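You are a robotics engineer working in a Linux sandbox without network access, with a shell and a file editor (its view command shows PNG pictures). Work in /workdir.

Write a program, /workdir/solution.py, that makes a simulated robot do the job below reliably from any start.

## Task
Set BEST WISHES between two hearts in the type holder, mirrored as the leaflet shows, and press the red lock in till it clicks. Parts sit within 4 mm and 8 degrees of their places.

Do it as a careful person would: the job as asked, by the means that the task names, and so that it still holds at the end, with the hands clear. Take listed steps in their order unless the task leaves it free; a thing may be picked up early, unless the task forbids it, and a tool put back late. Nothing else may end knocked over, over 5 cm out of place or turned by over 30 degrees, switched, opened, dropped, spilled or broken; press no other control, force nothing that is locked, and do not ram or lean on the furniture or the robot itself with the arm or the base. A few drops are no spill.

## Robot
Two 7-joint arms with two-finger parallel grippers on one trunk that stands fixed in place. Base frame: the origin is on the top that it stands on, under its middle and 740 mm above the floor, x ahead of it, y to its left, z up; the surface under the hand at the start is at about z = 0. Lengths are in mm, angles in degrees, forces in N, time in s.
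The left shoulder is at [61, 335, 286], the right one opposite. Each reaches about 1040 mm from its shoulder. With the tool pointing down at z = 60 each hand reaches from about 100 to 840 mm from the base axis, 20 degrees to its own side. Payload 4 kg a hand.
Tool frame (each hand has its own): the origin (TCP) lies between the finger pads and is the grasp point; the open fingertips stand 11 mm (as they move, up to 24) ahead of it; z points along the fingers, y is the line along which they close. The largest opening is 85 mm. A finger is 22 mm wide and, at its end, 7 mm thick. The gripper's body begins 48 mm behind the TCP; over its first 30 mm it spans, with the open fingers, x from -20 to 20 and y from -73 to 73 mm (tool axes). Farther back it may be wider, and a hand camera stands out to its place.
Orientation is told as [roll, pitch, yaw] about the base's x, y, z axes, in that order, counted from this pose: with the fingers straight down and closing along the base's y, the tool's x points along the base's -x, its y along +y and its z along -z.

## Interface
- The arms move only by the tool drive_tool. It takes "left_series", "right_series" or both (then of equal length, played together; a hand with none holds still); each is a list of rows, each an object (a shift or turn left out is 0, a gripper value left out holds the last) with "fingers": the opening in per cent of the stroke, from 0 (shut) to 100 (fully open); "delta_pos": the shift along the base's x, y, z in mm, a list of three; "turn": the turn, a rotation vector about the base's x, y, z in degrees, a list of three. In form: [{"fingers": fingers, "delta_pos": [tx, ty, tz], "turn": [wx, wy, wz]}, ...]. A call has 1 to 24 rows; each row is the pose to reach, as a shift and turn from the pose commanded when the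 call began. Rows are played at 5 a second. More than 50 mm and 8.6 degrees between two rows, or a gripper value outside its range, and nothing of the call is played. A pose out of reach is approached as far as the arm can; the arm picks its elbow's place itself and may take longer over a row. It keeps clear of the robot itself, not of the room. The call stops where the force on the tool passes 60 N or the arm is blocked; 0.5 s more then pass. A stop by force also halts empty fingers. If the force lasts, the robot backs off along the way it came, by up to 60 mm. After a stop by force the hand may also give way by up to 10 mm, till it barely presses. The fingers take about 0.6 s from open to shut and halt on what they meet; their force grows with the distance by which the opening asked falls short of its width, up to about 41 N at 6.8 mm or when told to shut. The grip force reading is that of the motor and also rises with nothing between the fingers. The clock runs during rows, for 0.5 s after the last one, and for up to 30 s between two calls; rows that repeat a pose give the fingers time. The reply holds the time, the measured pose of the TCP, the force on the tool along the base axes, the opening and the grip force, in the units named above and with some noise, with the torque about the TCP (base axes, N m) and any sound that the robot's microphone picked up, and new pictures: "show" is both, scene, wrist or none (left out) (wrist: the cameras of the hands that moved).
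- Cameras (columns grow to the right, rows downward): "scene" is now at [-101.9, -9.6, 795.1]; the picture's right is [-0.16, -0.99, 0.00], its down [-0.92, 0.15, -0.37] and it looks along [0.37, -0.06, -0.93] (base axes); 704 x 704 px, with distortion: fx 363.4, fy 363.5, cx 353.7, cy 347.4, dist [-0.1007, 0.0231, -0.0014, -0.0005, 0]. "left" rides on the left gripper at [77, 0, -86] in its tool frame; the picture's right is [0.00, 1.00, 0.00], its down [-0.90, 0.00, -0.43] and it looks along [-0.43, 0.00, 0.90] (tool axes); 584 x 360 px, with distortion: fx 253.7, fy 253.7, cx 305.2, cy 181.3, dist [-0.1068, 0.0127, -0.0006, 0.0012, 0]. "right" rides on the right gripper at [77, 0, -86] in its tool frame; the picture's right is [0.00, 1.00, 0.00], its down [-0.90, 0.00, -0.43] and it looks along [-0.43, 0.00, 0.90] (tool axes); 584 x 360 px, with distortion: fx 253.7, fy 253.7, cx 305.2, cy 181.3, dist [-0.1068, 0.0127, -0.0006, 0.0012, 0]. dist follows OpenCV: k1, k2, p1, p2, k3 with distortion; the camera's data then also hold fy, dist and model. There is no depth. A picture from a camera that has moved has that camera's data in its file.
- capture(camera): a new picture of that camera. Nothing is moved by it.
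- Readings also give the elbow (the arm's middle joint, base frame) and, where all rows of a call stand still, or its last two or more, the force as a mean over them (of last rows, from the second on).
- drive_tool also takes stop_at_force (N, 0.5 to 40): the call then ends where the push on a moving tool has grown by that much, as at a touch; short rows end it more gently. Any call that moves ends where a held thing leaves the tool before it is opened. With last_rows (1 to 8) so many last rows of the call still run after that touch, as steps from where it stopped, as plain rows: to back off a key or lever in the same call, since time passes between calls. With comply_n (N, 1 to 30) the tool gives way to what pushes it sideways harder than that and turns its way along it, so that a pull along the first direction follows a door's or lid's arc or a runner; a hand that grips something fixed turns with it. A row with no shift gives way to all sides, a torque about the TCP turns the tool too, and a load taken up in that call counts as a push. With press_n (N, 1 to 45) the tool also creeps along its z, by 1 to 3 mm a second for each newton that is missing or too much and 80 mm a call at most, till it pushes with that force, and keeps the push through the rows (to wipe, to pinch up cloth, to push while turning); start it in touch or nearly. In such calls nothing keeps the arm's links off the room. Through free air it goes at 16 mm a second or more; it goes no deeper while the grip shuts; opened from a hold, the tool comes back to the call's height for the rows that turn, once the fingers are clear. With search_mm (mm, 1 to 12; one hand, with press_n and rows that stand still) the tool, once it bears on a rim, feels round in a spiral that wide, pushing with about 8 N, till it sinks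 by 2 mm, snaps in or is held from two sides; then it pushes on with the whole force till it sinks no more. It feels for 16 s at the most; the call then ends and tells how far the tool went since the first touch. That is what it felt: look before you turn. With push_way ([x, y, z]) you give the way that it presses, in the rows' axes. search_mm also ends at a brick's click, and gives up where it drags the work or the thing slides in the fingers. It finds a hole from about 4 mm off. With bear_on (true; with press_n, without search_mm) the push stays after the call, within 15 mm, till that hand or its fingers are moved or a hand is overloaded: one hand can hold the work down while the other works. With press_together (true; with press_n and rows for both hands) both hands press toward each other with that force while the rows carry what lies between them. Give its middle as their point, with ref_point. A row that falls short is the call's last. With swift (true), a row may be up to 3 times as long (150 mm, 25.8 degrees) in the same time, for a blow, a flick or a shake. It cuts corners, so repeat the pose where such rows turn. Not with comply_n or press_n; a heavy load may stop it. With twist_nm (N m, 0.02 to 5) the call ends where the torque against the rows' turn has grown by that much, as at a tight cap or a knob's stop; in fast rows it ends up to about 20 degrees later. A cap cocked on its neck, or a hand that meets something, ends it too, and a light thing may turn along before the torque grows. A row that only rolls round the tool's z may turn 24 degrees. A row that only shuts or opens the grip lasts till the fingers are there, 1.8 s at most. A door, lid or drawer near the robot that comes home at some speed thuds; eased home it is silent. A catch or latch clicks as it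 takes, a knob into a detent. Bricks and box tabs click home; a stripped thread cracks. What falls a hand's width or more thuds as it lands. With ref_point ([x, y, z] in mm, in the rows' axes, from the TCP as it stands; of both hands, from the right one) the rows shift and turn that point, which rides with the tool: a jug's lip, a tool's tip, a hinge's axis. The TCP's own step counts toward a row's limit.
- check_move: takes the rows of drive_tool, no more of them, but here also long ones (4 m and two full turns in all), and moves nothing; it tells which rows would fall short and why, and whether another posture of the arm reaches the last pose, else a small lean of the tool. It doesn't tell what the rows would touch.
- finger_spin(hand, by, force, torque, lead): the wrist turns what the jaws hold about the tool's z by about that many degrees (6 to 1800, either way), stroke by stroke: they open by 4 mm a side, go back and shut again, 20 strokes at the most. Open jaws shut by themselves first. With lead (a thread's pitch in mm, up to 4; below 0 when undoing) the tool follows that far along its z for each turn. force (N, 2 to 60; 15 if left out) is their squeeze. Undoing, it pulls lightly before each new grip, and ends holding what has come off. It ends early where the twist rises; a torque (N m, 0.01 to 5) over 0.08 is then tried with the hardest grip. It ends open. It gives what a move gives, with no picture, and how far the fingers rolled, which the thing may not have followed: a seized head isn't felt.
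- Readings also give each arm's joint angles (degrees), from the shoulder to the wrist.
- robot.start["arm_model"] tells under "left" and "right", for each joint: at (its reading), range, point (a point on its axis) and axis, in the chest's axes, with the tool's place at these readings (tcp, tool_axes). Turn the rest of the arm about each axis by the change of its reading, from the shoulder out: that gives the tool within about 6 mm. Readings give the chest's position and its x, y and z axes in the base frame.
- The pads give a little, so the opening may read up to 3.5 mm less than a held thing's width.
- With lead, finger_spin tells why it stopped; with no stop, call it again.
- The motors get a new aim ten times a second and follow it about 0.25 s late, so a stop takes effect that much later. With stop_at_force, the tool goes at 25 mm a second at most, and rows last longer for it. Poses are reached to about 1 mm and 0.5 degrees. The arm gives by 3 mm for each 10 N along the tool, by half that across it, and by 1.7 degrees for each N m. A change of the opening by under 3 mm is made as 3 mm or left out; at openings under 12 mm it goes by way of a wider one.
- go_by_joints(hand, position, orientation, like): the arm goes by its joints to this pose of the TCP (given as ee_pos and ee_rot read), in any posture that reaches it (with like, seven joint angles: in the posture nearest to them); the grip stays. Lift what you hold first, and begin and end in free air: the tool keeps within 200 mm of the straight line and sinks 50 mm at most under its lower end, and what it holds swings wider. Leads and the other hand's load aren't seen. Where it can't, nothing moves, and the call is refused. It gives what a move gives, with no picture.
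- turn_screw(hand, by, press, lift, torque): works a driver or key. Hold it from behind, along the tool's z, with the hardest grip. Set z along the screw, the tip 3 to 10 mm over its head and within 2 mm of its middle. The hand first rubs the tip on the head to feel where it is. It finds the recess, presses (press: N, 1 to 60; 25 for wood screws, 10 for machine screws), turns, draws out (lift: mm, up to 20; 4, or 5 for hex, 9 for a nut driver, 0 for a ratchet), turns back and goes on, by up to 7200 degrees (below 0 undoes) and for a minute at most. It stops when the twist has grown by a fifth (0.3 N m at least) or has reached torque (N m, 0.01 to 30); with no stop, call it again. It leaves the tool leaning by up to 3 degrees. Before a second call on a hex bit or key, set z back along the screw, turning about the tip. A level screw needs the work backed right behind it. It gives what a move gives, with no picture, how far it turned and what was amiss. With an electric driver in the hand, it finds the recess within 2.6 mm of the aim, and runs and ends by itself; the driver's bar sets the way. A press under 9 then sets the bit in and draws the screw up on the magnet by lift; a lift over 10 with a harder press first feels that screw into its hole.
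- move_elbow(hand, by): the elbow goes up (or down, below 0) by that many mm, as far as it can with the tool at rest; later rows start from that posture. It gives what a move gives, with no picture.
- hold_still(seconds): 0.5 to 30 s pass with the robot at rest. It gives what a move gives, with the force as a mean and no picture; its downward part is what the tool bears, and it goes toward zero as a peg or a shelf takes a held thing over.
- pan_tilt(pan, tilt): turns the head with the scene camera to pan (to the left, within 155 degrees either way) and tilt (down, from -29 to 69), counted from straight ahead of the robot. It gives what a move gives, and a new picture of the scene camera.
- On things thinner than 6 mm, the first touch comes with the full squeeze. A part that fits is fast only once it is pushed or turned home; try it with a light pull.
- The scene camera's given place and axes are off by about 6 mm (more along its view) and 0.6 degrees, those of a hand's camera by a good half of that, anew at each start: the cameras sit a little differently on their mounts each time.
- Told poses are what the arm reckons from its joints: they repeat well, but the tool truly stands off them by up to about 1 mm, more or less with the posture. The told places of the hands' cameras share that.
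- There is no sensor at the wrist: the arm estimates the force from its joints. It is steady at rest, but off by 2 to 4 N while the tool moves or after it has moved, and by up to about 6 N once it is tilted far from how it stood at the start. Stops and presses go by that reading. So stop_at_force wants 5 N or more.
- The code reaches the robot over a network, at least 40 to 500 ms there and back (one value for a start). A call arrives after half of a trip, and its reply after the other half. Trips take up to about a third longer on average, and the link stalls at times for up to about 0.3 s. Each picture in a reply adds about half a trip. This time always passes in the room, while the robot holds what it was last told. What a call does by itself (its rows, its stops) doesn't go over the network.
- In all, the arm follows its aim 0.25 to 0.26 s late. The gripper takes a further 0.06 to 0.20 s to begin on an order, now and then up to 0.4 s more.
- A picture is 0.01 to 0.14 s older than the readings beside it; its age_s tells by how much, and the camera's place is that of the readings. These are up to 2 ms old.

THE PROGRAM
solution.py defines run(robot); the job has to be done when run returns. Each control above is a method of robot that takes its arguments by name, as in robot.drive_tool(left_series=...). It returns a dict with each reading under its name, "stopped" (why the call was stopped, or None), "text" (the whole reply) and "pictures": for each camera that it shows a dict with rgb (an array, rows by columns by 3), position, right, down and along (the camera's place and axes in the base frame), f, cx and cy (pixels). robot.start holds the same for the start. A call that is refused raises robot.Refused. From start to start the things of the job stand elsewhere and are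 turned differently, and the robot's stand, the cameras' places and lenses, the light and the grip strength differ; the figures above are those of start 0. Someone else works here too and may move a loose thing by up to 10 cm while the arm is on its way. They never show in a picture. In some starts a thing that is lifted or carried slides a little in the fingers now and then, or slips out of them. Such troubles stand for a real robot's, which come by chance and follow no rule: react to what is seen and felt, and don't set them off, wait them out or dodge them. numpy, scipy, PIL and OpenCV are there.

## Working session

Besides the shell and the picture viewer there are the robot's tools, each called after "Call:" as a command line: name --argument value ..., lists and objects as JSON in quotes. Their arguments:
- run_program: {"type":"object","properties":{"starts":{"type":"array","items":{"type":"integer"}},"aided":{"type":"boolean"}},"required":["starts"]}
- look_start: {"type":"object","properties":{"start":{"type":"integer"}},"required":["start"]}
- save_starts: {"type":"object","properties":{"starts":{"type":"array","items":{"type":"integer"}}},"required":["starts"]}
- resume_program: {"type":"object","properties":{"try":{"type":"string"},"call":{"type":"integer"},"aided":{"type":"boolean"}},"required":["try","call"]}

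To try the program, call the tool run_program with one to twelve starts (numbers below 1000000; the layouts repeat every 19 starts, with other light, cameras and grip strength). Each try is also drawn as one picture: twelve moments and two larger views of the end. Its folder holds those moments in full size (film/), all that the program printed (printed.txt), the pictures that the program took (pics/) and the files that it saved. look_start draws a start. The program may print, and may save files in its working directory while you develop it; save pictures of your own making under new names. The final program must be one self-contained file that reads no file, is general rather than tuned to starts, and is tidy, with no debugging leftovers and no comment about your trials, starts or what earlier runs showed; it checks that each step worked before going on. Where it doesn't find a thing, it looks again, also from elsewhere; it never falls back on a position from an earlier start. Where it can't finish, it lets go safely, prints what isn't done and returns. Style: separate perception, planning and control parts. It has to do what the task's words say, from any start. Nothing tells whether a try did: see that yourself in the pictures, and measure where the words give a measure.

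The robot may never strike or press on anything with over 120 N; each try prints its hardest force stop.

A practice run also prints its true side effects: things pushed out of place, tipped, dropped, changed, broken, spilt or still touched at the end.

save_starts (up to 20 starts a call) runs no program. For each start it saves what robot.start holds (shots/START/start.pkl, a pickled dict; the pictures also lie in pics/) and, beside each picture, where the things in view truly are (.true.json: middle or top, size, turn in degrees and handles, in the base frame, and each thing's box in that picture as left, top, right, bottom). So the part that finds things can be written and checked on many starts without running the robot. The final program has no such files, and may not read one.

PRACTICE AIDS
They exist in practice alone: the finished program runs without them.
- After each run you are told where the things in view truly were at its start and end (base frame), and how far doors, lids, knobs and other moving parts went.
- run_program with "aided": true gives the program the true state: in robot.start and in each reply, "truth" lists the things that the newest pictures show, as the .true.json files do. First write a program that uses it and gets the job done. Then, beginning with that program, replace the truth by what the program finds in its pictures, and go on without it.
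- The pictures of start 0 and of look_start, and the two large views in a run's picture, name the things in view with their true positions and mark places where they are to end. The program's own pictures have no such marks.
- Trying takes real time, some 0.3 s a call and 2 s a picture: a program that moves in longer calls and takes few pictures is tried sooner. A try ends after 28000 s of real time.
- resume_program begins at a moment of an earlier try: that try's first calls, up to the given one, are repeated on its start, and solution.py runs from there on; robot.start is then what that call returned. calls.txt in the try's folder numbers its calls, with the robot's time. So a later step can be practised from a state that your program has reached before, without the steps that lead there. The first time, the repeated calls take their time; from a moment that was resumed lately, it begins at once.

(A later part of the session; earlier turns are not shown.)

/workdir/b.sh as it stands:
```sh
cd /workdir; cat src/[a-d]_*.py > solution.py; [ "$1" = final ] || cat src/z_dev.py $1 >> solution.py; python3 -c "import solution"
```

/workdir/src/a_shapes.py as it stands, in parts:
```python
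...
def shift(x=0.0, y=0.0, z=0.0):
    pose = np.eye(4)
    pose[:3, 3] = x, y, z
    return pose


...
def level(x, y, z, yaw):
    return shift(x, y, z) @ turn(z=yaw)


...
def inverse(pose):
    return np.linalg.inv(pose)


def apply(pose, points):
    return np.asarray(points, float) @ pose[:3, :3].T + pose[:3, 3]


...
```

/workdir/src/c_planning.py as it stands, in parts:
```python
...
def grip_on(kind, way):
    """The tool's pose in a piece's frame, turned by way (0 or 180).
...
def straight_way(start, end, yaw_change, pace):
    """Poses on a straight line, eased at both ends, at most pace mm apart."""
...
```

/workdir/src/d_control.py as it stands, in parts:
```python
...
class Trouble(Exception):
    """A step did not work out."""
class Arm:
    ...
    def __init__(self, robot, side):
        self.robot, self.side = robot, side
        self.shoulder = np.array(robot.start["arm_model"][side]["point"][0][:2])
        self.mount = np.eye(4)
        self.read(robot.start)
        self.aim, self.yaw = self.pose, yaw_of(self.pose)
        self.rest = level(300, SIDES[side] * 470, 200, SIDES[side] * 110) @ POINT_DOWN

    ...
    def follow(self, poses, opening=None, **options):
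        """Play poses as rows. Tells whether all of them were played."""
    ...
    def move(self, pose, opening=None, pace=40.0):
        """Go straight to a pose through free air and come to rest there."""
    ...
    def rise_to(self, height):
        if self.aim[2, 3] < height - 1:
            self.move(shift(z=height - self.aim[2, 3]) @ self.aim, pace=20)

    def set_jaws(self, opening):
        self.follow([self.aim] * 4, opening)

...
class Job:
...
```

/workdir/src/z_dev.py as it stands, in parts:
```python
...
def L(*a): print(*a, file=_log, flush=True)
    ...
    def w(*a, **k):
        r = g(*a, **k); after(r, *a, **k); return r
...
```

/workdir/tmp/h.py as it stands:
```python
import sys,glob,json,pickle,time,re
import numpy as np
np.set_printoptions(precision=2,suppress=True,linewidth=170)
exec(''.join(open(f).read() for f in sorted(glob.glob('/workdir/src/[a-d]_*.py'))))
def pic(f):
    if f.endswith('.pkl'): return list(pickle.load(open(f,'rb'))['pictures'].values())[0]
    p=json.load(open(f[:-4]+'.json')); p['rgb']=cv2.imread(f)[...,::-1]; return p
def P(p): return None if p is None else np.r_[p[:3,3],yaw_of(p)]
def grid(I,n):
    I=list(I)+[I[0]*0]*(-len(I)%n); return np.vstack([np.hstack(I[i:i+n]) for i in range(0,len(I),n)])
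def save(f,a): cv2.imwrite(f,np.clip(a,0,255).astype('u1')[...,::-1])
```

```bash
cd /workdir; cat runs/007_start1/log.txt | grep -v ^truth | sed 's/  */ /g' | cut -c1-330
```

```text
 5.0 l move<go_to_rest<do 22 [300.1 469.6 199.4 110. ] err [ 0.1 -0.4 -0.6] F [-0.5 -0.3 -0.5] w 36.4 j [-32 4 -1 124 0 52 100] 
 10.0 r move<go_to_rest<do 22 [ 299.6 -469.8 199.7 -110.2] err [-0.4 0.2 -0.3] F [-0.1 -0.3 0.8] w 36.4 j [-95 20 -79 123 23 56 73] 
 spot [390. -67.08 0. -99. ]
 21.4 r move<calibrate<do 21 [419.7 -71.7 110.5 -9.1] err [0.07 0.08 0.5 ] F [ 2.1 0.7 -0.2] w 36.4 j [ -3 52 -67 102 53 65 89] 
 25.9 r move<calibrate<do 19 [396.9 -27.2 74.7 -98.8] err [ 0.64 0.38 -0.3 ] F [-0.6 -0.7 0.3] w 36.4 j [ 15 44 -42 102 39 49 5] 
 30.4 r move<calibrate<do 19 [355.3 -61.5 79.8 171. ] err [-0.13 0.11 -0.2 ] F [ 1.3 -0.5 0.2] w 36.4 j [ 29 33 -18 113 17 36 -67] 
 34.9 r move<calibrate<do 19 [ 383.5 -106.2 75.2 81. ] err [-0.24 0.39 0.2 ] F [2.5 1.1 0.3] w 36.4 j [ 39 31 7 115 -6 34 -128] 
 spot [372.32 -66.81 0. -99. ]
 mount (array([ 1.17, -3.22, 6.66]), array([-0.72, 0.23, -0.18]), array([373.95, -68.65, 0. , -99.16]))
 40.5 r move<survey<do 19 [ 347.2 -385.8 125.2 173.9] err [-0.45 0.07 0.2 ] F [1.2 0. 0.4] w 36.4 j [-28 17 -20 129 10 36 -5] 
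 found [('heart', [403.0, -318.0, 6.0, -94.0], 0.99), ('lock', [384.0, -472.0, 6.0, -98.0], 0.985), ('O', [330.0, -414.0, 6.0, 76.0], 0.98), ('T', [396.0, -370.0, 6.0, -100.0], 0.979), ('E', [390.0, -421.0, 6.0, -96.0], 0.96), ('H', [337.0, -362.0, 6.0, -99.0], 0.959), ('S', [343.0, -310.0, 6.0, 79.0], 0.945), ('I', [324.0, -466
 47.8 r move<go_to_rest<take_turn 16 [ 300.5 -470.1 199.6 -110.2] err [ 0.5 -0.1 -0.4] F [-0.2 0.6 -0.6] w 36.4 j [-59 6 -30 123 4 52 96] 
 53.1 l move<calibrate<do 24 [403.9 -73.4 110.1 -8.9] err [0.33 0.03 0.1 ] F [-0.1 0.9 -0.7] w 36.4 j [ 29 47 -36 84 30 60 116] 
 57.6 l move<calibrate<do 19 [ 367.4 -108. 75.1 80.7] err [-0.18 0.14 0.1 ] F [-0.4 0.5 -0.1] w 36.4 j [ 48 45 -12 85 12 51 35] 
 62.1 l move<calibrate<do 19 [339.4 -63. 80.3 170.9] err [0. 0.08 0.3 ] F [-0.7 0.8 0.3] w 36.4 j [ 62 39 12 98 -11 45 -36] 
 66.6 l move<calibrate<do 19 [380.1 -28.7 75. -99.4] err [-0.22 0.46 0. ] F [-0.6 0.3 -0.1] w 36.4 j [ 70 43 36 99 -32 49 -101] 
 spot [376.81 -66.57 0. -99. ]
 mount (array([-2.83, -2.65, -2.16]), array([-0.15, 0.19, 0.41]), array([374.46, -68.04, 0. , -98.9 ]))
 71.9 l move<survey<do 18 [222.3 214.5 124.9 174.3] err [ 0.57 -0.08 -0.1 ] F [-0.2 0.8 -0.7] w 36.4 j [ 54 5 21 145 -3 31 -25] 
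 found [('word space', [215.0, 289.0, 6.0, 88.0], 0.992), ('heart', [203.0, 133.0, 6.0, -94.0], 0.986), ('A', [270.0, 233.0, 6.0, -89.0], 0.975), ('S', [274.0, 285.0, 6.0, 92.0], 0.971), ('E', [266.0, 181.0, 6.0, -92.0], 0.967), ('W', [263.0, 129.0, 6.0, -98.0], 0.966), ('B', [210.0, 237.0, 6.0, -98.0], 0.954), ('S', [206.0, 185
 78.9 l move<go_to_rest<take_turn 14 [300.3 470.1 200.4 110.1] err [0.3 0.1 0.4] F [-0.4 0.2 0.4] w 36.4 j [ 18 5 52 126 -5 52 107] 
 81.7 r move<set_piece<do 11 [ 402.3 -315.1 76.1 -94.4] err [-0.6 0.21 0.1 ] F [0.2 0.7 0.7] w 36.4 j [-20 31 -30 123 28 33 55] 
 piece set_piece heart 0.986 d [ 0.44 -0.24 0. ] [0. 0. 1.15] inH [242.85 66.33 6. 5.66]
 84.0 r move<set_piece<do 8 [ 402.5 -315.6 40.8 -93.5] err [-0.08 0.13 0.8 ] F [0.4 0.2 1. ] w 36.4 j [-16 35 -24 125 33 26 51] 
 85.6 r set_jaws<set_piece<do 4 [ 402.4 -315.8 39.7 -93.5] err [-0.16 -0.09 -0.46] F [ 0.7 -0.1 2.2] w 20.7 j [-16 35 -24 125 33 26 51] 
 piece set_piece heart 0.969 d [-0.21 -0.23 0. ] [0. 0. 0.16] inH [242.66 66.08 6. 5.82]
 87.5 r move<set_piece<do 6 [ 402.7 -316.1 76.4 -93.5] err [ 0.14 -0.39 0.24] F [-1.2 0.3 -1.1] w 20.7 j [-20 31 -30 123 28 32 56] 
 90.2 r move<set_piece<do 11 [ 360. -157.4 76. -98.7] err [-0.43 0.27 0. ] F [ 1.1 1. -0.4] w 20.7 j [ 10 30 -26 123 25 32 26] 
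 holder [375.19 -68.78 0. -99.29] [ 0.61 0.83 0. -0.39]
 piece set_piece heart 0.978 d [0.4 0.08 0. ] [ 0. -0. -0.6] inH [92.58 -0.8 42.3 0.42]
 92.2 r move<set_piece<do 6 [ 360.6 -158.2 58. -99.2] err [0.05 0.11 0. ] F [-0.5 -0.1 0.6] w 20.7 j [ 12 32 -24 124 27 29 24] 
 holder [375.49 -68.77 0. -99.37] [-0.06 0.3 0. -0.08]
 piece set_piece heart 0.981 d [0.47 0.06 0. ] [-0. -0. -0.6] inH [93.34 -0.22 24.3 -0.01]
 95.8 r set_piece<do<run 14 [ 359.9 -160.6 45.7 -99.4] err [-0.54 -0.01 0.3 ] F [-0.1 1.5 1.3] w 20.7 j [ 13 34 -22 124 29 26 22] {'stop_at_force': 14} 
 97.3 r set_jaws<set_piece<do 4 [ 359.9 -160.5 45.7 -99.4] err [-0.54 0.09 0.3 ] F [0.5 2.2 0.4] w 29.9 j [ 13 34 -22 124 29 27 22] 
 98.9 r move<rise_to<set_piece 5 [ 360.5 -161.1 74.8 -99.4] err [ 0.06 -0.51 -0.2 ] F [ 0.7 0.2 -0.8] w 29.9 j [ 10 30 -27 123 26 32 26] 
 holder [374.72 -68.92 0. -99.44] [ 0.28 -0.73 0. -0.07]
 piece set_piece heart 0.987 d [-0.03 0.18 0. ] [0. 0. 0.42] inH [95.69 0.18 12. 0.42]
 100.4 r move<rise_to<go_to_rest 4 [ 360.5 -160.3 100.1 -99.4] err [0.05 0.39 0.1 ] F [ 0.1 -0.3 1. ] w 29.9 j [ 7 27 -30 122 23 37 28] 
 103.6 r move<go_to_rest<take_turn 13 [ 299.3 -470.3 199.9 -110.1] err [-0.7 -0.3 -0.1] F [-0.5 1.4 -0.4] w 36.0 j [-52 6 -23 123 3 52 97] 
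 111.5 l move<set_piece<do 13 [243.3 320.5 120.3 92.1] err [32.41 78.41 44.3 ] F [ 0.5 0.6 -1.3] w 36.4 j [-63 30 -88 145 45 44 27] ['left hand out of reach, approached as far as the arm can: row 7 (row 7: joint 4 at its end (1 is at the shoulder); short by 13.0 mm and 1.0 degrees)']
TROUBLE the left hand did not get where it was sent
```

```bash
cd /workdir; sed -i 's/level(300, SIDES\[side\] \* 470, 200/level(350, SIDES[side] * 490, 180/' src/d_control.py; sh b.sh
```

```text
(no output)
```

Call:
run_program --starts '[16,10]' --aided true

```text
start 16: the program ran to its end; ended at 280 s after 138 calls; force stops 0; side effects: none; picture: runs/008_start16/film.png
truly, at the start (base frame, mm): type holder middle [275.0, 43.0, 11.0], turned -88.0 degrees; heart type middle [404.0, -200.0, 18.0], turned -88.0 degrees; letter b type middle [325.0, 352.0, 18.0], turned -65.0 degrees; letter e type middle [402.0, -304.0, 18.0], turned -91.0 degrees; letter s type middle [351.0, 306.0, 18.0], turned -56.0 degrees; letter t type middle [403.0, -252.0, 18.0], turned -93.0 degrees; word space middle [300.0, 397.0, 16.0], turned -58.0 degrees; letter w type middle [428.0, 290.0, 18.0], turned -65.0 degrees; letter i type middle [341.0, -355.0, 18.0], turned -91.0 degrees; letter s type middle [353.0, 426.0, 18.0], turned -56.0 degrees; letter h type middle [343.0, -251.0, 18.0], turned -93.0 degrees; letter e type middle [403.0, 335.0, 18.0], turned -58.0 degrees; letter s type middle [344.0, -199.0, 18.0], turned -95.0 degrees; heart type middle [376.0, 261.0, 18.0], turned -61.0 degrees; spring lock middle [401.0, -356.0, 22.0], turned -91.0 degrees; leaflet middle [606.0, -90.0, 133.0], turned -84.0 degrees
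truly, at the end (base frame, mm): type holder middle [274.0, 43.0, 11.0], turned -88.0 degrees; heart type middle [239.0, -54.0, 24.0], turned -88.0 degrees; letter b type middle [239.0, -38.0, 24.0], turned -88.0 degrees; letter e type middle [238.0, -25.0, 24.0], turned -88.0 degrees; letter s type middle [351.0, 306.0, 18.0], turned -56.0 degrees; letter t type middle [237.0, 2.0, 24.0], turned -88.0 degrees; word space middle [237.0, 16.0, 22.0], turned -88.0 degrees; letter w type middle [236.0, 32.0, 24.0], turned -88.0 degrees; letter i type middle [346.0, -337.0, 11.0], turned -149.0 degrees; letter s type middle [353.0, 426.0, 18.0], turned -56.0 degrees; letter h type middle [343.0, -251.0, 18.0], turned -93.0 degrees; letter e type middle [403.0, 335.0, 18.0], turned -58.0 degrees; letter s type middle [238.0, -12.0, 24.0], turned -88.0 degrees; heart type middle [376.0, 261.0, 18.0], turned -61.0 degrees; spring lock middle [401.0, -356.0, 22.0], turned -91.0 degrees; letter o type middle [342.0, -303.0, 18.0], turned -93.0 degrees
TROUBLE 7 the right hand did not get where it was sent
Traceback (most recent call last):
  File "solution.py", line 797, in do
    self.set_piece(index)
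    ~~~~~~~~~~~~~~^^^^^^^
  File "solution.py", line 762, in set_piece
    arm.move(shift(z=CLEAR_Z - FELT_Z) @ arm.aim, pace=15)
    ~~~~~~~~^^^^^^^^^^^^^^^^^^^^^^^^^^^^^^^^^^^^^^^^^^^^^^
  File "solution.py", line 661, in move
    raise Trouble(f"the {self.side} hand did not get where it was sent")
<run_path>.Trouble: the right hand did not get where it was sent

start 10: the program ran to its end; ended at 103 s after 40 calls; force stops 0; side effects: type heart is still touched; picture: runs/008_start10/film.png
truly, at the start (base frame, mm): type holder middle [376.0, -19.0, 11.0], turned 146.0 degrees; heart type middle [395.0, -253.0, 18.0], turned -57.0 degrees; letter b type middle [358.0, 286.0, 18.0], turned -77.0 degrees; letter e type middle [448.0, -343.0, 18.0], turned -60.0 degrees; letter s type middle [373.0, 236.0, 18.0], turned -68.0 degrees; letter t type middle [422.0, -298.0, 18.0], turned -62.0 degrees; word space middle [343.0, 335.0, 16.0], turned -70.0 degrees; letter w type middle [445.0, 203.0, 18.0], turned -77.0 degrees; letter i type middle [422.0, -418.0, 18.0], turned -60.0 degrees; letter s type middle [400.0, 353.0, 18.0], turned -68.0 degrees; letter h type middle [370.0, -328.0, 18.0], turned -62.0 degrees; letter e type middle [430.0, 253.0, 18.0], turned -70.0 degrees; letter s type middle [344.0, -283.0, 18.0], turned -64.0 degrees; heart type middle [387.0, 186.0, 18.0], turned -73.0 degrees; spring lock middle [474.0, -387.0, 22.0], turned -60.0 degrees; letter a type middle [415.0, 303.0, 18.0], turned -68.0 degrees
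truly, at the end (base frame, mm): type holder middle [376.0, -19.0, 11.0], turned 146.0 degrees; heart type middle [319.0, 66.0, 36.0], turned 146.0 degrees; letter b type middle [358.0, 286.0, 18.0], turned -77.0 degrees; letter e type middle [448.0, -343.0, 18.0], turned -60.0 degrees; letter s type middle [373.0, 236.0, 18.0], turned -68.0 degrees; letter t type middle [422.0, -298.0, 18.0], turned -62.0 degrees; word space middle [343.0, 335.0, 16.0], turned -70.0 degrees; letter w type middle [445.0, 203.0, 18.0], turned -77.0 degrees; letter i type middle [422.0, -418.0, 18.0], turned -60.0 degrees; letter s type middle [400.0, 353.0, 18.0], turned -68.0 degrees; letter h type middle [370.0, -328.0, 18.0], turned -62.0 degrees; letter e type middle [430.0, 253.0, 18.0], turned -70.0 degrees; letter s type middle [344.0, -283.0, 18.0], turned -64.0 degrees; heart type middle [387.0, 186.0, 18.0], turned -73.0 degrees; spring lock middle [474.0, -387.0, 22.0], turned -60.0 degrees; type case middle [394.0, 269.0, 6.0], turned -73.0 degrees
TROUBLE 0 holder lost
Traceback (most recent call last):
  File "solution.py", line 797, in do
    self.set_piece(index)
    ~~~~~~~~~~~~~~^^^^^^^
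  File "solution.py", line 765, in set_piece
    view = self.see_holder(arm, Piece(kind, arm.pose @ held))
  File "solution.py", line 740, in see_holder
    raise Trouble("holder lost")
<run_path>.Trouble: holder lost
```

```bash
cd /workdir; cat > lg.sh <<'E'
# usage: lg.sh run pattern [tail]
grep -v ^truth /workdir/runs/$1/log.txt | sed 's/  */ /g; s/\[ /[/g; s/ \]/]/g' | grep -E "$2" | tail -${3:-20} | cut -c1-${4:-260}
E
sh lg.sh 008_start16 'stop_at|piece set' 40 170; sh lg.sh 008_start16 . 6; echo; sh lg.sh 008_start10 . 7; ls runs/008_start16/pics | tail -2;  ls runs/008_start10/pics | tail -2
cat > tmp/last.py <<'E'
from h import *
# usage: last.py cols scale run:idx ...
I=[]
for a in sys.argv[3:]:
    r,i=a.split(':'); fs=sorted(glob.glob(f'runs/{r}/pics/*.png'),key=lambda f:int(f.split('/')[-1].split('_')[0]))
    for j in i.split(','):
        f=fs[int(j)] if int(j)<0 else [f for f in fs if int(f.split('/')[-1].split('_')[0])==int(j)][0]
        a=cv2.imread(f)[...,::-1]; a=a[::-1,::-1] if 'scene' not in f else a[120:480,60:644]
        I.append(cv2.resize(a.copy(),None,fx=float(sys.argv[2]),fy=float(sys.argv[2]),interpolation=cv2.INTER_CUBIC))
save('tmp/a.png',grid(I,int(sys.argv[1])))
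E
python3 tmp/last.py 3 1 008_start16:-1,-4,-10 008_start10:-1,-2,-3
```

```text
 101.0 r set_piece<do<run 14 [239.3 -50.9 46.2 -88.2] err [-0.25 0.29 0.6] F [-1.2 -0.1 1.6] w 20.8 j [54 31 -4 127 5 22 29] {'stop_at_force': 14} 
 piece set_piece heart 0.989 d [-0.04 0.15 0.] [0. 0. 0.33] inH [95.68 0.15 12. 0.33]
 piece set_piece B 0.972 d [-0.29 -0.25 0.] [0. 0. -0.32] inH [-307.52 98.04 6. 23.44]
 piece set_piece B 0.915 d [0.32 0.13 0.] [0. 0. 0.17] inH [-307.28 98.29 6. 23.61]
 piece set_piece B 0.903 d [0.12 -0.51 -0.] [0. 0. 1.03] inH [77.39 -0.09 41.4 1.3]
 piece set_piece B 0.912 d [0.25 -0.44 -0.] [0. 0. 1.2] inH [77.22 -0.14 24. 1.45]
 130.6 l set_piece<do<run 14 [238.6 -32. 46.5 91.6] err [0.39 -0.32 0.69] F [-1.4 2.4 1.6] w 20.8 j [48 38 -22 113 25 33 1] {'stop_at_force': 14} 
 piece set_piece B 0.968 d [0.24 0.32 0.] [0. 0. 0.27] inH [79.28 0.32 12. 0.27]
 piece set_piece E 0.955 d [0.26 -0.18 0.] [0. 0. -0.47] inH [349.97 156.66 6. -2.62]
 piece set_piece E 0.921 d [0.8 -0.18 0.] [0. 0. 0.73] inH [350.76 156.44 6. -1.89]
 piece set_piece E 0.661 d [-0.33 -0.05 0.] [-0. 0. 0.34] inH [63.41 -0.08 41.57 0.92]
 piece set_piece E 0.778 d [-0.59 -0.09 0.] [-0. 0. 0.4] inH [63.64 -0.37 24.57 1.]
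 160.5 r set_piece<do<run 14 [237.7 -17.3 45.4 -88.5] err [-0.18 0.5 -0.01] F [0.1 -0.5 0.7] w 20.8 j [67 33 8 123 -10 25 41] {'stop_at_force': 14} 
 piece set_piece E 0.95 d [-0.37 -0.21 0.] [0. 0. -0.24] inH [65.5 -0.21 12. -0.24]
 piece set_piece S 0.962 d [-0.02 0.2 0.] [0. 0. -0.38] inH [243.47 100.79 6. -5.32]
 piece set_piece S 0.957 d [0.27 -0.64 0.] [0. 0. 0.51] inH [243.67 100.13 6. -4.81]
 piece set_piece S 0.464 d [-0.87 0.04 0.] [0. 0. -0.34] inH [50.44 -0.78 41.37 0.03]
 piece set_piece S 0.514 d [-1.01 0.23 -0.] [-0. -0. -1.31] inH [50.35 -0.56 24.12 -0.89]
 182.9 r set_piece<do<run 14 [238.3 -6. 46.5 -88.4] err [0.63 0.45 0.8] F [-1.3 0.8 -0.6] w 20.8 j [68 33 9 121 -11 27 42] {'stop_at_force': 14} 
 piece set_piece S 0.936 d [0.44 0.29 0.] [0. 0. -0.34] inH [53.63 0.29 12. -0.34]
 piece set_piece T 0.972 d [0.31 0.03 0.] [0. 0. 0.52] inH [298.67 157.95 6. -4.18]
 piece set_piece T 0.953 d [0.22 -0.61 0.] [0. 0. -0.07] inH [298.84 157.33 6. -4.24]
 piece set_piece T 0.668 d [-0.65 0.19 0.] [0. 0. -1.25] inH [36.23 -0.33 42.2 -1.06]
 piece set_piece T 0.756 d [-0.54 0.08 -0.] [0. 0. -0.74] inH [36.38 -0.39 23.6 -0.64]
 207.1 r set_piece<do<run 14 [237. 6.7 46.3 -88.4] err [-0.19 -0.48 0.5] F [0.5 0.2 -0.1] w 20.8 j [68 34 8 119 -10 28 39] {'stop_at_force': 14} 
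 piece set_piece T 0.972 d [0.59 -0.21 0.] [0. 0. -0.15] inH [39.6 -0.21 12. -0.15]
 piece set_piece word space 0.987 d [0.2 -0.79 0.] [0. 0. 0.16] inH [-353.18 74.6 6. 29.93]
 piece set_piece word space 0.93 d [0.12 0.51 0.] [0. 0. -1.11] inH [-353.33 75.1 6. 28.82]
 piece set_piece word space 0.626 d [0.91 -0.66 -0.] [0. 0. -2.89] inH [25.1 0.37 41.79 -3.73]
 piece set_piece word space 0.894 d [0.95 -0.43 0.] [0. 0. 3.34] inH [24.91 0.42 23.79 2.51]
 236.9 l set_piece<do<run 14 [237. 23.2 46.1 91.3] err [0.66 -0.77 0.29] F [-1.2 1.9 1.] w 20.8 j [52 33 -10 123 12 26 17] {'stop_at_force': 14} 
 piece set_piece word space 0.938 d [-0.42 0.12 0.] [0. 0. 1.4] inH [25.41 0.12 12. 1.4]
 piece set_piece W 0.976 d [0.11 -0.17 0.] [0. 0. -0.54] inH [-242.84 198.35 6. 23.19]
 piece set_piece W 0.934 d [-0.23 0.29 0.] [0. 0. -0.1] inH [-243.16 198.53 6. 23.1]
 piece set_piece W 0.924 d [0.41 -0.23 -0.] [-0. -0. -0.32] inH [6.29 -0.53 42.2 -0.52]
 piece set_piece W 0.924 d [0.3 -0.34 0.] [-0. -0. -0.5] inH [6.89 -0.3 23.9 -0.67]
 261.3 l set_piece<do<run 14 [235.9 33.1 46.2 91.4] err [-0.51 -0.24 0.4] F [0.1 -0.5 -0.6] w 20.8 j [51 32 -10 125 14 24 16] {'stop_at_force': 14} 
 piece set_piece W 0.974 d [-0.16 -0.17 0.] [0. 0. -0.58] inH [9.5 -0.17 12. -0.58]
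 piece set_piece I 0.958 d [0.14 0.07 0.] [0. 0. 0.8] inH [399.16 95.2 6. -1.74]
 piece set_piece I 0.931 d [-0.02 -0.21 0.] [0. 0. 0.57] inH [399.13 95. 6. -1.17]
 piece set_piece I 0.958 d [0.14 0.07 0.] [0. 0. 0.8] inH [399.16 95.2 6. -1.74]
 275.7 r move<set_piece<do 8 [340.7 -347.9 40.1 -90.3] err [-0.07 -0.34 0.1] F [0. -0.4 0.3] w 36.0 j [8 29 16 137 -27 16 121] 
 277.6 r set_jaws<set_piece<do 4 [340.8 -347.9 40.2 -90.3] err [0.05 -0.27 0.18] F [-0.2 -0.5 0.6] w 21.1 j [8 29 16 137 -27 16 121] 
 piece set_piece I 0.931 d [-0.02 -0.21 0.] [0. 0. 0.57] inH [399.13 95. 6. -1.17]
 279.5 r move<set_piece<do 6 [341. -347.7 76. -90.3] err [0.25 -0.07 -0.02] F [0. -0.8 -0.8] w 0.0 j [14 23 22 136 -21 24 116] ['stopped in row 6 (right hand): the held thing left the tool; the commanded pose is now the measured one']
TROUBLE the right hand did not get where it was sent

 92.2 r move<set_piece<do 6 [393.7 -249.6 75.8 123.2] err [0.28 0.45 -0.16] F [0.9 0.3 -0.6] w 20.9 j [17 27 5 124 -5 29 -65] 
 101.2 r move<set_piece<do 39 [322.1 63.8 75.6 -33.9] err [0.36 0.14 -0.4] F [0.8 -0.3 0.7] w 20.9 j [28 49 -48 98 44 54 53] 
 holder [396.41 12.94 0. 146.03] [0.46 0.67 0. -0.2]
 piece set_piece heart 0.957 d [0.94 -0.87 0.] [-0. 0. -0.61] inH [93.47 -1.16 41.69 -0.63]
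 103.1 r move<set_piece<do 6 [321. 63.8 58. -33.9] err [-0.17 0.17 0.] F [0.7 0.5 2.4] w 20.9 j [28 50 -46 99 45 52 52] 
 holder None None
TROUBLE holder lost
168_scene.json
168_scene.png
053_scene.json
053_scene.png
```

View /workdir/tmp/a.png

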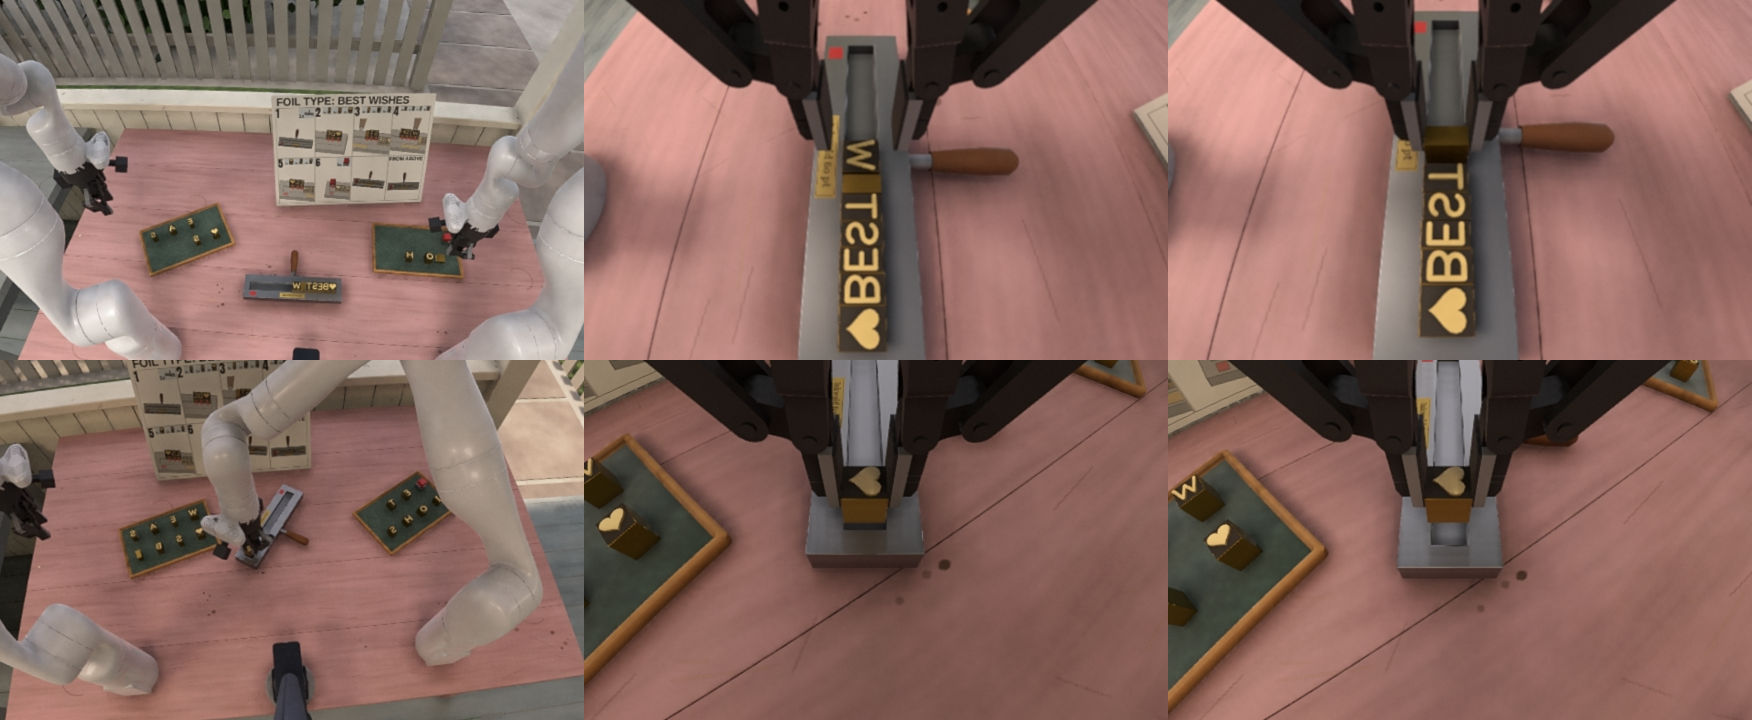

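```bash
cd /workdir; cat > tmp/x_slip.py <<'E'
def run(robot):
    job=Job(robot); arm=job.arms[1]
    def tr(n):
        T=arm.reply['truth']; return [t for t in T if t['name']==n and t['centre'][1]<0][0]
    names={'I':'letter i type','E':'letter e type','T':'letter t type','lock':'spring lock','heart':'heart type'}
    out=[]; gone=set()
    for i,kind in enumerate(['I']*6+['E']*3+['T']*3+['lock']*2+['heart']*2):
        if kind in gone: continue
        t=tr(names[kind]); p=level(*t['centre'][:2],6,t['yaw']); g=grip_on(kind,0)
        if i%3==2: g[0,3]=0
        try:
            arm.move(shift(z=36)@p@g,36); arm.move(p@g,pace=15)
        except Trouble: gone.add(kind); arm.rise_to(100); continue
        arm.set_jaws(0); w=[arm.width]
        def rel():
            t=tr(names[kind]); return np.r_[apply(inverse(arm.pose),t['centre']),t['tilt']]
        r0=rel(); L('grip',kind,r0)
        try:
            arm.move(shift(z=36)@p@g,pace=15); r1=rel()-r0; w.append(arm.width)
            a=arm.aim; b=shift(0,150,0)@a
            if not arm.follow(straight_way(a,b,0,30)+straight_way(b,a,0,30)): raise Trouble('carry')
            r2=rel()-r0; w.append(arm.width)
            out.append(f"{kind}{'c' if i%3==2 else ''}"+(f"{r1.round(1)}{r2.round(1)}{w}" if abs(r2).max()>1.3 else ''))
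            arm.move(shift(z=max(0,r2[2]-.5))@p@g,pace=15)
        except Trouble:
            t=tr(names[kind]); out.append(f"{kind}{'c' if i%3==2 else ''} DROP {r0.round(1)} {w} {arm.reply['stopped'][:20]} tool{arm.pose[:3,3].round()} {t['centre']} {t['tilt']}")
            if t['tilt']>3 or t['foot_top_z'][0]!=6: gone.add(kind)
        arm.set_jaws(36); arm.rise_to(76)
    print(' | '.join(out))
E
sh b.sh tmp/x_slip.py
```

```text
(no output)
```

Call:
run_program --starts '[16,10,13,7,11,15]' --aided true

```text
start 16: the program ran to its end; ended at 259 s after 125 calls; force stops 0; side effects: none; picture: runs/009_start16/film.png
truly, at the start (base frame, mm): type holder middle [275.0, 43.0, 11.0], turned -88.0 degrees; heart type middle [404.0, -200.0, 18.0], turned -88.0 degrees; letter b type middle [325.0, 352.0, 18.0], turned -65.0 degrees; letter e type middle [402.0, -304.0, 18.0], turned -91.0 degrees; letter s type middle [351.0, 306.0, 18.0], turned -56.0 degrees; letter t type middle [403.0, -252.0, 18.0], turned -93.0 degrees; word space middle [300.0, 397.0, 16.0], turned -58.0 degrees; letter w type middle [428.0, 290.0, 18.0], turned -65.0 degrees; letter i type middle [341.0, -355.0, 18.0], turned -91.0 degrees; letter s type middle [353.0, 426.0, 18.0], turned -56.0 degrees; letter h type middle [343.0, -251.0, 18.0], turned -93.0 degrees; letter e type middle [403.0, 335.0, 18.0], turned -58.0 degrees; letter s type middle [344.0, -199.0, 18.0], turned -95.0 degrees; heart type middle [376.0, 261.0, 18.0], turned -61.0 degrees; spring lock middle [401.0, -356.0, 22.0], turned -91.0 degrees; leaflet middle [606.0, -90.0, 133.0], turned -84.0 degrees
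truly, at the end (base frame, mm): type holder middle [275.0, 43.0, 11.0], turned -88.0 degrees; heart type middle [404.0, -200.0, 18.0], turned -88.0 degrees; letter b type middle [325.0, 352.0, 18.0], turned -65.0 degrees; letter e type middle [402.0, -306.0, 18.0], turned -91.0 degrees; letter s type middle [351.0, 306.0, 18.0], turned -56.0 degrees; letter t type middle [403.0, -252.0, 18.0], turned -93.0 degrees; word space middle [300.0, 397.0, 16.0], turned -58.0 degrees; letter w type middle [428.0, 290.0, 18.0], turned -65.0 degrees; letter i type middle [340.0, -355.0, 18.0], turned -94.0 degrees; letter s type middle [353.0, 426.0, 18.0], turned -56.0 degrees; letter h type middle [343.0, -251.0, 18.0], turned -93.0 degrees; letter e type middle [403.0, 335.0, 18.0], turned -58.0 degrees; letter s type middle [344.0, -199.0, 18.0], turned -95.0 degrees; heart type middle [376.0, 261.0, 18.0], turned -61.0 degrees; spring lock middle [401.0, -356.0, 22.0], turned -91.0 degrees; type case middle [372.0, -278.0, 6.0], turned -91.0 degrees
TROUBLE 0 the right hand did not get where it was sent
I | I[ 0.1 -0.2  0.4  0. ][ 0.5 -0.1  1.9  0. ][20.8, 20.8, 20.8] | Ic[ 0.7  0.1 -0.3  0. ][ 0.5 -0.2  3.7  0. ][20.8, 20.8, 20.8] | I DROP [-7.5 -0.2 22.2  0. ] [20.8] stopped in row 5 (ri tool[ 342. -349.   76.] [340.0, -355.0, 18.0] 1 | I | Ic | E | E | Ec | T | T[-0.7 -0.3  0.3  0. ][-0.5 -0.9  2.9  1. ][20.8, 20.8, 20.8] | Tc | lock | lock | heartc | heart

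start 10: the program ran to its end; ended at 251 s after 128 calls; force stops 0; side effects: none; picture: runs/009_start10/film.png
truly, at the start (base frame, mm): type holder middle [376.0, -19.0, 11.0], turned 146.0 degrees; heart type middle [395.0, -253.0, 18.0], turned -57.0 degrees; letter b type middle [358.0, 286.0, 18.0], turned -77.0 degrees; letter e type middle [448.0, -343.0, 18.0], turned -60.0 degrees; letter s type middle [373.0, 236.0, 18.0], turned -68.0 degrees; letter t type middle [422.0, -298.0, 18.0], turned -62.0 degrees; word space middle [343.0, 335.0, 16.0], turned -70.0 degrees; letter w type middle [445.0, 203.0, 18.0], turned -77.0 degrees; letter i type middle [422.0, -418.0, 18.0], turned -60.0 degrees; letter s type middle [400.0, 353.0, 18.0], turned -68.0 degrees; letter h type middle [370.0, -328.0, 18.0], turned -62.0 degrees; letter e type middle [430.0, 253.0, 18.0], turned -70.0 degrees; letter s type middle [344.0, -283.0, 18.0], turned -64.0 degrees; heart type middle [387.0, 186.0, 18.0], turned -73.0 degrees; spring lock middle [474.0, -387.0, 22.0], turned -60.0 degrees; letter a type middle [415.0, 303.0, 18.0], turned -68.0 degrees
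truly, at the end (base frame, mm): type holder middle [376.0, -19.0, 11.0], turned 146.0 degrees; heart type middle [381.0, -279.0, 18.0], turned -55.0 degrees; letter b type middle [358.0, 286.0, 18.0], turned -77.0 degrees; letter e type middle [447.0, -342.0, 18.0], turned -60.0 degrees; letter s type middle [373.0, 236.0, 18.0], turned -68.0 degrees; letter t type middle [422.0, -298.0, 18.0], turned -62.0 degrees; word space middle [343.0, 335.0, 16.0], turned -70.0 degrees; letter w type middle [445.0, 203.0, 18.0], turned -77.0 degrees; letter i type middle [422.0, -418.0, 18.0], turned -60.0 degrees; letter s type middle [400.0, 353.0, 18.0], turned -68.0 degrees; letter h type middle [370.0, -328.0, 18.0], turned -62.0 degrees; letter e type middle [430.0, 253.0, 18.0], turned -70.0 degrees; letter s type middle [340.0, -284.0, 17.0], turned -72.0 degrees; heart type middle [387.0, 186.0, 18.0], turned -73.0 degrees; spring lock middle [475.0, -387.0, 22.0], turned -60.0 degrees; type case middle [409.0, -335.0, 6.0], turned -60.0 degrees
I | I | Ic | I | I | Ic | E | E | Ec | T | T | Tc | lock | lock | heartc | heart

start 13: the program crashed; ended at 90 s after 43 calls; force stops 0; side effects: type e is still touched; picture: runs/009_start13/film.png
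truly, at the start (base frame, mm): type holder middle [300.0, -52.0, 11.0], turned -94.0 degrees; heart type middle [398.0, -282.0, 18.0], turned -66.0 degrees; letter b type middle [243.0, 247.0, 18.0], turned -97.0 degrees; letter e type middle [436.0, -379.0, 18.0], turned -69.0 degrees; letter s type middle [240.0, 195.0, 18.0], turned -88.0 degrees; letter t type middle [417.0, -331.0, 18.0], turned -71.0 degrees; word space middle [246.0, 298.0, 16.0], turned -90.0 degrees; letter w type middle [298.0, 140.0, 18.0], turned -97.0 degrees; letter i type middle [399.0, -449.0, 18.0], turned -69.0 degrees; letter s type middle [306.0, 295.0, 18.0], turned -88.0 degrees; letter h type middle [361.0, -352.0, 18.0], turned -71.0 degrees; letter e type middle [300.0, 192.0, 18.0], turned -90.0 degrees; letter s type middle [342.0, -304.0, 18.0], turned -73.0 degrees; heart type middle [238.0, 143.0, 18.0], turned -93.0 degrees; spring lock middle [455.0, -427.0, 22.0], turned -69.0 degrees; letter o type middle [380.0, -401.0, 18.0], turned -71.0 degrees
truly, at the end (base frame, mm): type holder middle [300.0, -52.0, 11.0], turned -94.0 degrees; heart type middle [398.0, -282.0, 18.0], turned -66.0 degrees; letter b type middle [243.0, 247.0, 18.0], turned -97.0 degrees; letter e type middle [434.0, -303.0, 35.0], turned -68.0 degrees; letter s type middle [240.0, 195.0, 18.0], turned -88.0 degrees; letter t type middle [417.0, -331.0, 18.0], turned -71.0 degrees; word space middle [246.0, 298.0, 16.0], turned -90.0 degrees; letter w type middle [298.0, 140.0, 18.0], turned -97.0 degrees; letter i type middle [395.0, -432.0, 11.0], turned 133.0 degrees; letter s type middle [306.0, 295.0, 18.0], turned -88.0 degrees; letter h type middle [361.0, -352.0, 18.0], turned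 -71.0 degrees; letter e type middle [300.0, 192.0, 18.0], turned -90.0 degrees; letter s type middle [342.0, -304.0, 18.0], turned -73.0 degrees; heart type middle [238.0, 143.0, 18.0], turned -93.0 degrees; spring lock middle [455.0, -427.0, 22.0], turned -69.0 degrees; type case middle [398.0, -366.0, 6.0], turned -69.0 degrees
TROUBLE 0 the right hand did not get where it was sent
TROUBLE 0 the right hand did not get where it was sent
Traceback (most recent call last):
  File "solution.py", line 876, in run
    arm.move(shift(z=max(0,r2[2]-.5))@p@g,pace=15)
    ~~~~~~~~^^^^^^^^^^^^^^^^^^^^^^^^^^^^^^^^^^^^^^
  File "solution.py", line 661, in move
    raise Trouble(f"the {self.side} hand did not get where it was sent")
<run_path>.Trouble: the right hand did not get where it was sent

During handling of the above exception, another exception occurred:

Traceback (most recent call last):
  File "solution.py", line 878, in run
    t=tr(names[kind]); out.append(f"{kind}{'c' if i%3==2 else ''} DROP {r0.round(1)} {w} {arm.reply['stopped'][:20]} tool{arm.pose[:3,3].round()} {t['centre']} {t['tilt']}")
                                                                                          ~~~~~~~~~~~~~~~~~~~~^^^^^
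TypeError: 'NoneType' object is not subscriptable

start 7: the program ran to its end; ended at 197 s after 98 calls; force stops 0; side effects: none; picture: runs/009_start7/film.png
truly, at the start (base frame, mm): type holder middle [291.0, -35.0, 11.0], turned -146.0 degrees; heart type middle [374.0, -227.0, 18.0], turned -69.0 degrees; letter b type middle [185.0, 282.0, 18.0], turned -89.0 degrees; letter e type middle [406.0, -326.0, 18.0], turned -72.0 degrees; letter s type middle [189.0, 230.0, 18.0], turned -80.0 degrees; letter t type middle [390.0, -277.0, 18.0], turned -74.0 degrees; word space middle [181.0, 334.0, 16.0], turned -82.0 degrees; letter w type middle [253.0, 183.0, 18.0], turned -89.0 degrees; letter i type middle [365.0, -394.0, 18.0], turned -72.0 degrees; letter s type middle [240.0, 339.0, 18.0], turned -80.0 degrees; letter h type middle [333.0, -295.0, 18.0], turned -74.0 degrees; letter e type middle [249.0, 235.0, 18.0], turned -82.0 degrees; letter s type middle [317.0, -246.0, 18.0], turned -76.0 degrees; heart type middle [193.0, 178.0, 18.0], turned -85.0 degrees; spring lock middle [422.0, -375.0, 22.0], turned -72.0 degrees; leaflet middle [546.0, 53.0, 133.0], turned -89.0 degrees
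truly, at the end (base frame, mm): type holder middle [291.0, -35.0, 11.0], turned -146.0 degrees; heart type middle [373.0, -228.0, 18.0], turned -69.0 degrees; letter b type middle [185.0, 282.0, 18.0], turned -89.0 degrees; letter e type middle [406.0, -325.0, 18.0], turned -72.0 degrees; letter s type middle [189.0, 230.0, 18.0], turned -80.0 degrees; letter t type middle [390.0, -277.0, 18.0], turned -74.0 degrees; word space middle [181.0, 334.0, 16.0], turned -82.0 degrees; letter w type middle [253.0, 183.0, 18.0], turned -89.0 degrees; letter i type middle [372.0, -411.0, 11.0], turned -71.0 degrees; letter s type middle [240.0, 339.0, 18.0], turned -80.0 degrees; letter h type middle [333.0, -295.0, 18.0], turned -74.0 degrees; letter e type middle [249.0, 235.0, 18.0], turned -82.0 degrees; letter s type middle [317.0, -246.0, 18.0], turned -76.0 degrees; heart type middle [193.0, 178.0, 18.0], turned -85.0 degrees; spring lock middle [421.0, -376.0, 22.0], turned -72.0 degrees; type case middle [370.0, -311.0, 6.0], turned -72.0 degrees
TROUBLE 0 the right hand did not get where it was sent
TROUBLE 0 the right hand did not get where it was sent
I | I | Ic DROP [-0.1 -0.5 21.9  0. ] [20.8] stopped in row 6 (ri tool[ 365. -395.   76.] [372.0, -411.0, 11.0] 90 | E DROP [-6.2 -0.2 22.4  0. ] [20.8] stopped in row 6 (ri tool[ 405. -320.   76.] [406.0, -326.0, 18.0] 0 | E | Ec | T[ 0.3 -0.4  0.7  0. ][ 0.7 -0.5  3.1  1. ][20.8, 20.8, 20.8] | T | Tc | lock | lock | heartc | heart

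start 11: the program ran to its end; ended at 175 s after 83 calls; force stops 0; side effects: none; picture: runs/009_start11/film.png
truly, at the start (base frame, mm): type holder middle [335.0, -62.0, 11.0], turned 22.0 degrees; heart type middle [363.0, -256.0, 18.0], turned -69.0 degrees; letter b type middle [190.0, 217.0, 18.0], turned -99.0 degrees; letter e type middle [395.0, -355.0, 18.0], turned -72.0 degrees; letter s type middle [186.0, 166.0, 18.0], turned -90.0 degrees; letter t type middle [379.0, -306.0, 18.0], turned -74.0 degrees; word space middle [195.0, 269.0, 16.0], turned -92.0 degrees; letter w type middle [240.0, 108.0, 18.0], turned -99.0 degrees; letter i type middle [353.0, -423.0, 18.0], turned -72.0 degrees; letter s type middle [255.0, 263.0, 18.0], turned -90.0 degrees; letter h type middle [322.0, -324.0, 18.0], turned -74.0 degrees; letter e type middle [245.0, 160.0, 18.0], turned -92.0 degrees; letter s type middle [306.0, -274.0, 18.0], turned -76.0 degrees; heart type middle [181.0, 114.0, 18.0], turned -95.0 degrees; spring lock middle [411.0, -405.0, 22.0], turned -72.0 degrees; leaflet middle [605.0, -133.0, 133.0], turned -95.0 degrees
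truly, at the end (base frame, mm): type holder middle [335.0, -62.0, 11.0], turned 22.0 degrees; heart type middle [363.0, -256.0, 18.0], turned -69.0 degrees; letter b type middle [190.0, 217.0, 18.0], turned -99.0 degrees; letter e type middle [396.0, -354.0, 18.0], turned -72.0 degrees; letter s type middle [186.0, 166.0, 18.0], turned -90.0 degrees; letter t type middle [379.0, -306.0, 18.0], turned -74.0 degrees; word space middle [195.0, 269.0, 16.0], turned -92.0 degrees; letter w type middle [240.0, 108.0, 18.0], turned -99.0 degrees; letter i type middle [363.0, -326.0, 11.0], turned 61.0 degrees; letter s type middle [255.0, 263.0, 18.0], turned -90.0 degrees; letter h type middle [344.0, -345.0, 18.0], turned -79.0 degrees; letter e type middle [245.0, 160.0, 18.0], turned -92.0 degrees; letter s type middle [306.0, -274.0, 18.0], turned -76.0 degrees; heart type middle [181.0, 114.0, 18.0], turned -95.0 degrees; spring lock middle [411.0, -405.0, 22.0], turned -72.0 degrees; type case middle [358.0, -340.0, 6.0], turned -72.0 degrees
TROUBLE 0 carry
TROUBLE 0 the right hand did not get where it was sent
I DROP [-7.7  0.  22.2  0. ] [20.7, 20.7] stopped in row 6 (ri tool[ 350. -302.   76.] [363.0, -326.0, 11.0] 90 | E[0.1 0.3 0.4 0. ][ 0.4 -0.1  3.3  2. ][20.7, 20.7, 20.7] | E DROP [-6.  -0.2 22.5  0. ] [20.7] stopped in row 5 (ri tool[ 394. -349.   76.] [396.0, -354.0, 18.0] 0 | Ec | T[-0.2 -0.7  3.1  1. ][ 0.4 -0.9  2.7  1. ][20.7, 20.7, 20.7] | T | Tc | lock | lock | heartc | heart

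start 15: the program ran to its end; ended at 259 s after 128 calls; force stops 0; side effects: none; picture: runs/009_start15/film.png
truly, at the start (base frame, mm): type holder middle [368.0, 30.0, 11.0], turned -106.0 degrees; heart type middle [385.0, -168.0, 18.0], turned -82.0 degrees; letter b type middle [286.0, 358.0, 18.0], turned -90.0 degrees; letter e type middle [395.0, -272.0, 18.0], turned -85.0 degrees; letter s type middle [290.0, 306.0, 18.0], turned -81.0 degrees; letter t type middle [390.0, -220.0, 18.0], turned -87.0 degrees; word space middle [283.0, 410.0, 16.0], turned -83.0 degrees; letter w type middle [353.0, 258.0, 18.0], turned -90.0 degrees; letter i type middle [339.0, -329.0, 18.0], turned -85.0 degrees; letter s type middle [343.0, 414.0, 18.0], turned -81.0 degrees; letter h type middle [330.0, -225.0, 18.0], turned -87.0 degrees; letter e type middle [350.0, 310.0, 18.0], turned -83.0 degrees; letter s type middle [326.0, -173.0, 18.0], turned -89.0 degrees; heart type middle [294.0, 254.0, 18.0], turned -86.0 degrees; spring lock middle [399.0, -323.0, 22.0], turned -85.0 degrees; letter a type middle [346.0, 362.0, 18.0], turned -81.0 degrees
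truly, at the end (base frame, mm): type holder middle [368.0, 30.0, 11.0], turned -106.0 degrees; heart type middle [385.0, -167.0, 18.0], turned -82.0 degrees; letter b type middle [286.0, 358.0, 18.0], turned -90.0 degrees; letter e type middle [395.0, -270.0, 18.0], turned -85.0 degrees; letter s type middle [290.0, 306.0, 18.0], turned -81.0 degrees; letter t type middle [390.0, -220.0, 18.0], turned -87.0 degrees; word space middle [283.0, 410.0, 16.0], turned -83.0 degrees; letter w type middle [353.0, 258.0, 18.0], turned -90.0 degrees; letter i type middle [340.0, -329.0, 18.0], turned -85.0 degrees; letter s type middle [343.0, 414.0, 18.0], turned -81.0 degrees; letter h type middle [330.0, -225.0, 18.0], turned -87.0 degrees; letter e type middle [350.0, 310.0, 18.0], turned -83.0 degrees; letter s type middle [326.0, -173.0, 18.0], turned -89.0 degrees; heart type middle [294.0, 254.0, 18.0], turned -86.0 degrees; spring lock middle [400.0, -324.0, 22.0], turned -85.0 degrees; type case middle [362.0, -248.0, 6.0], turned -85.0 degrees
I | I | Ic | I | I | Ic | E | E | Ec | T | T | Tc | lock | lock | heartc | heart
```

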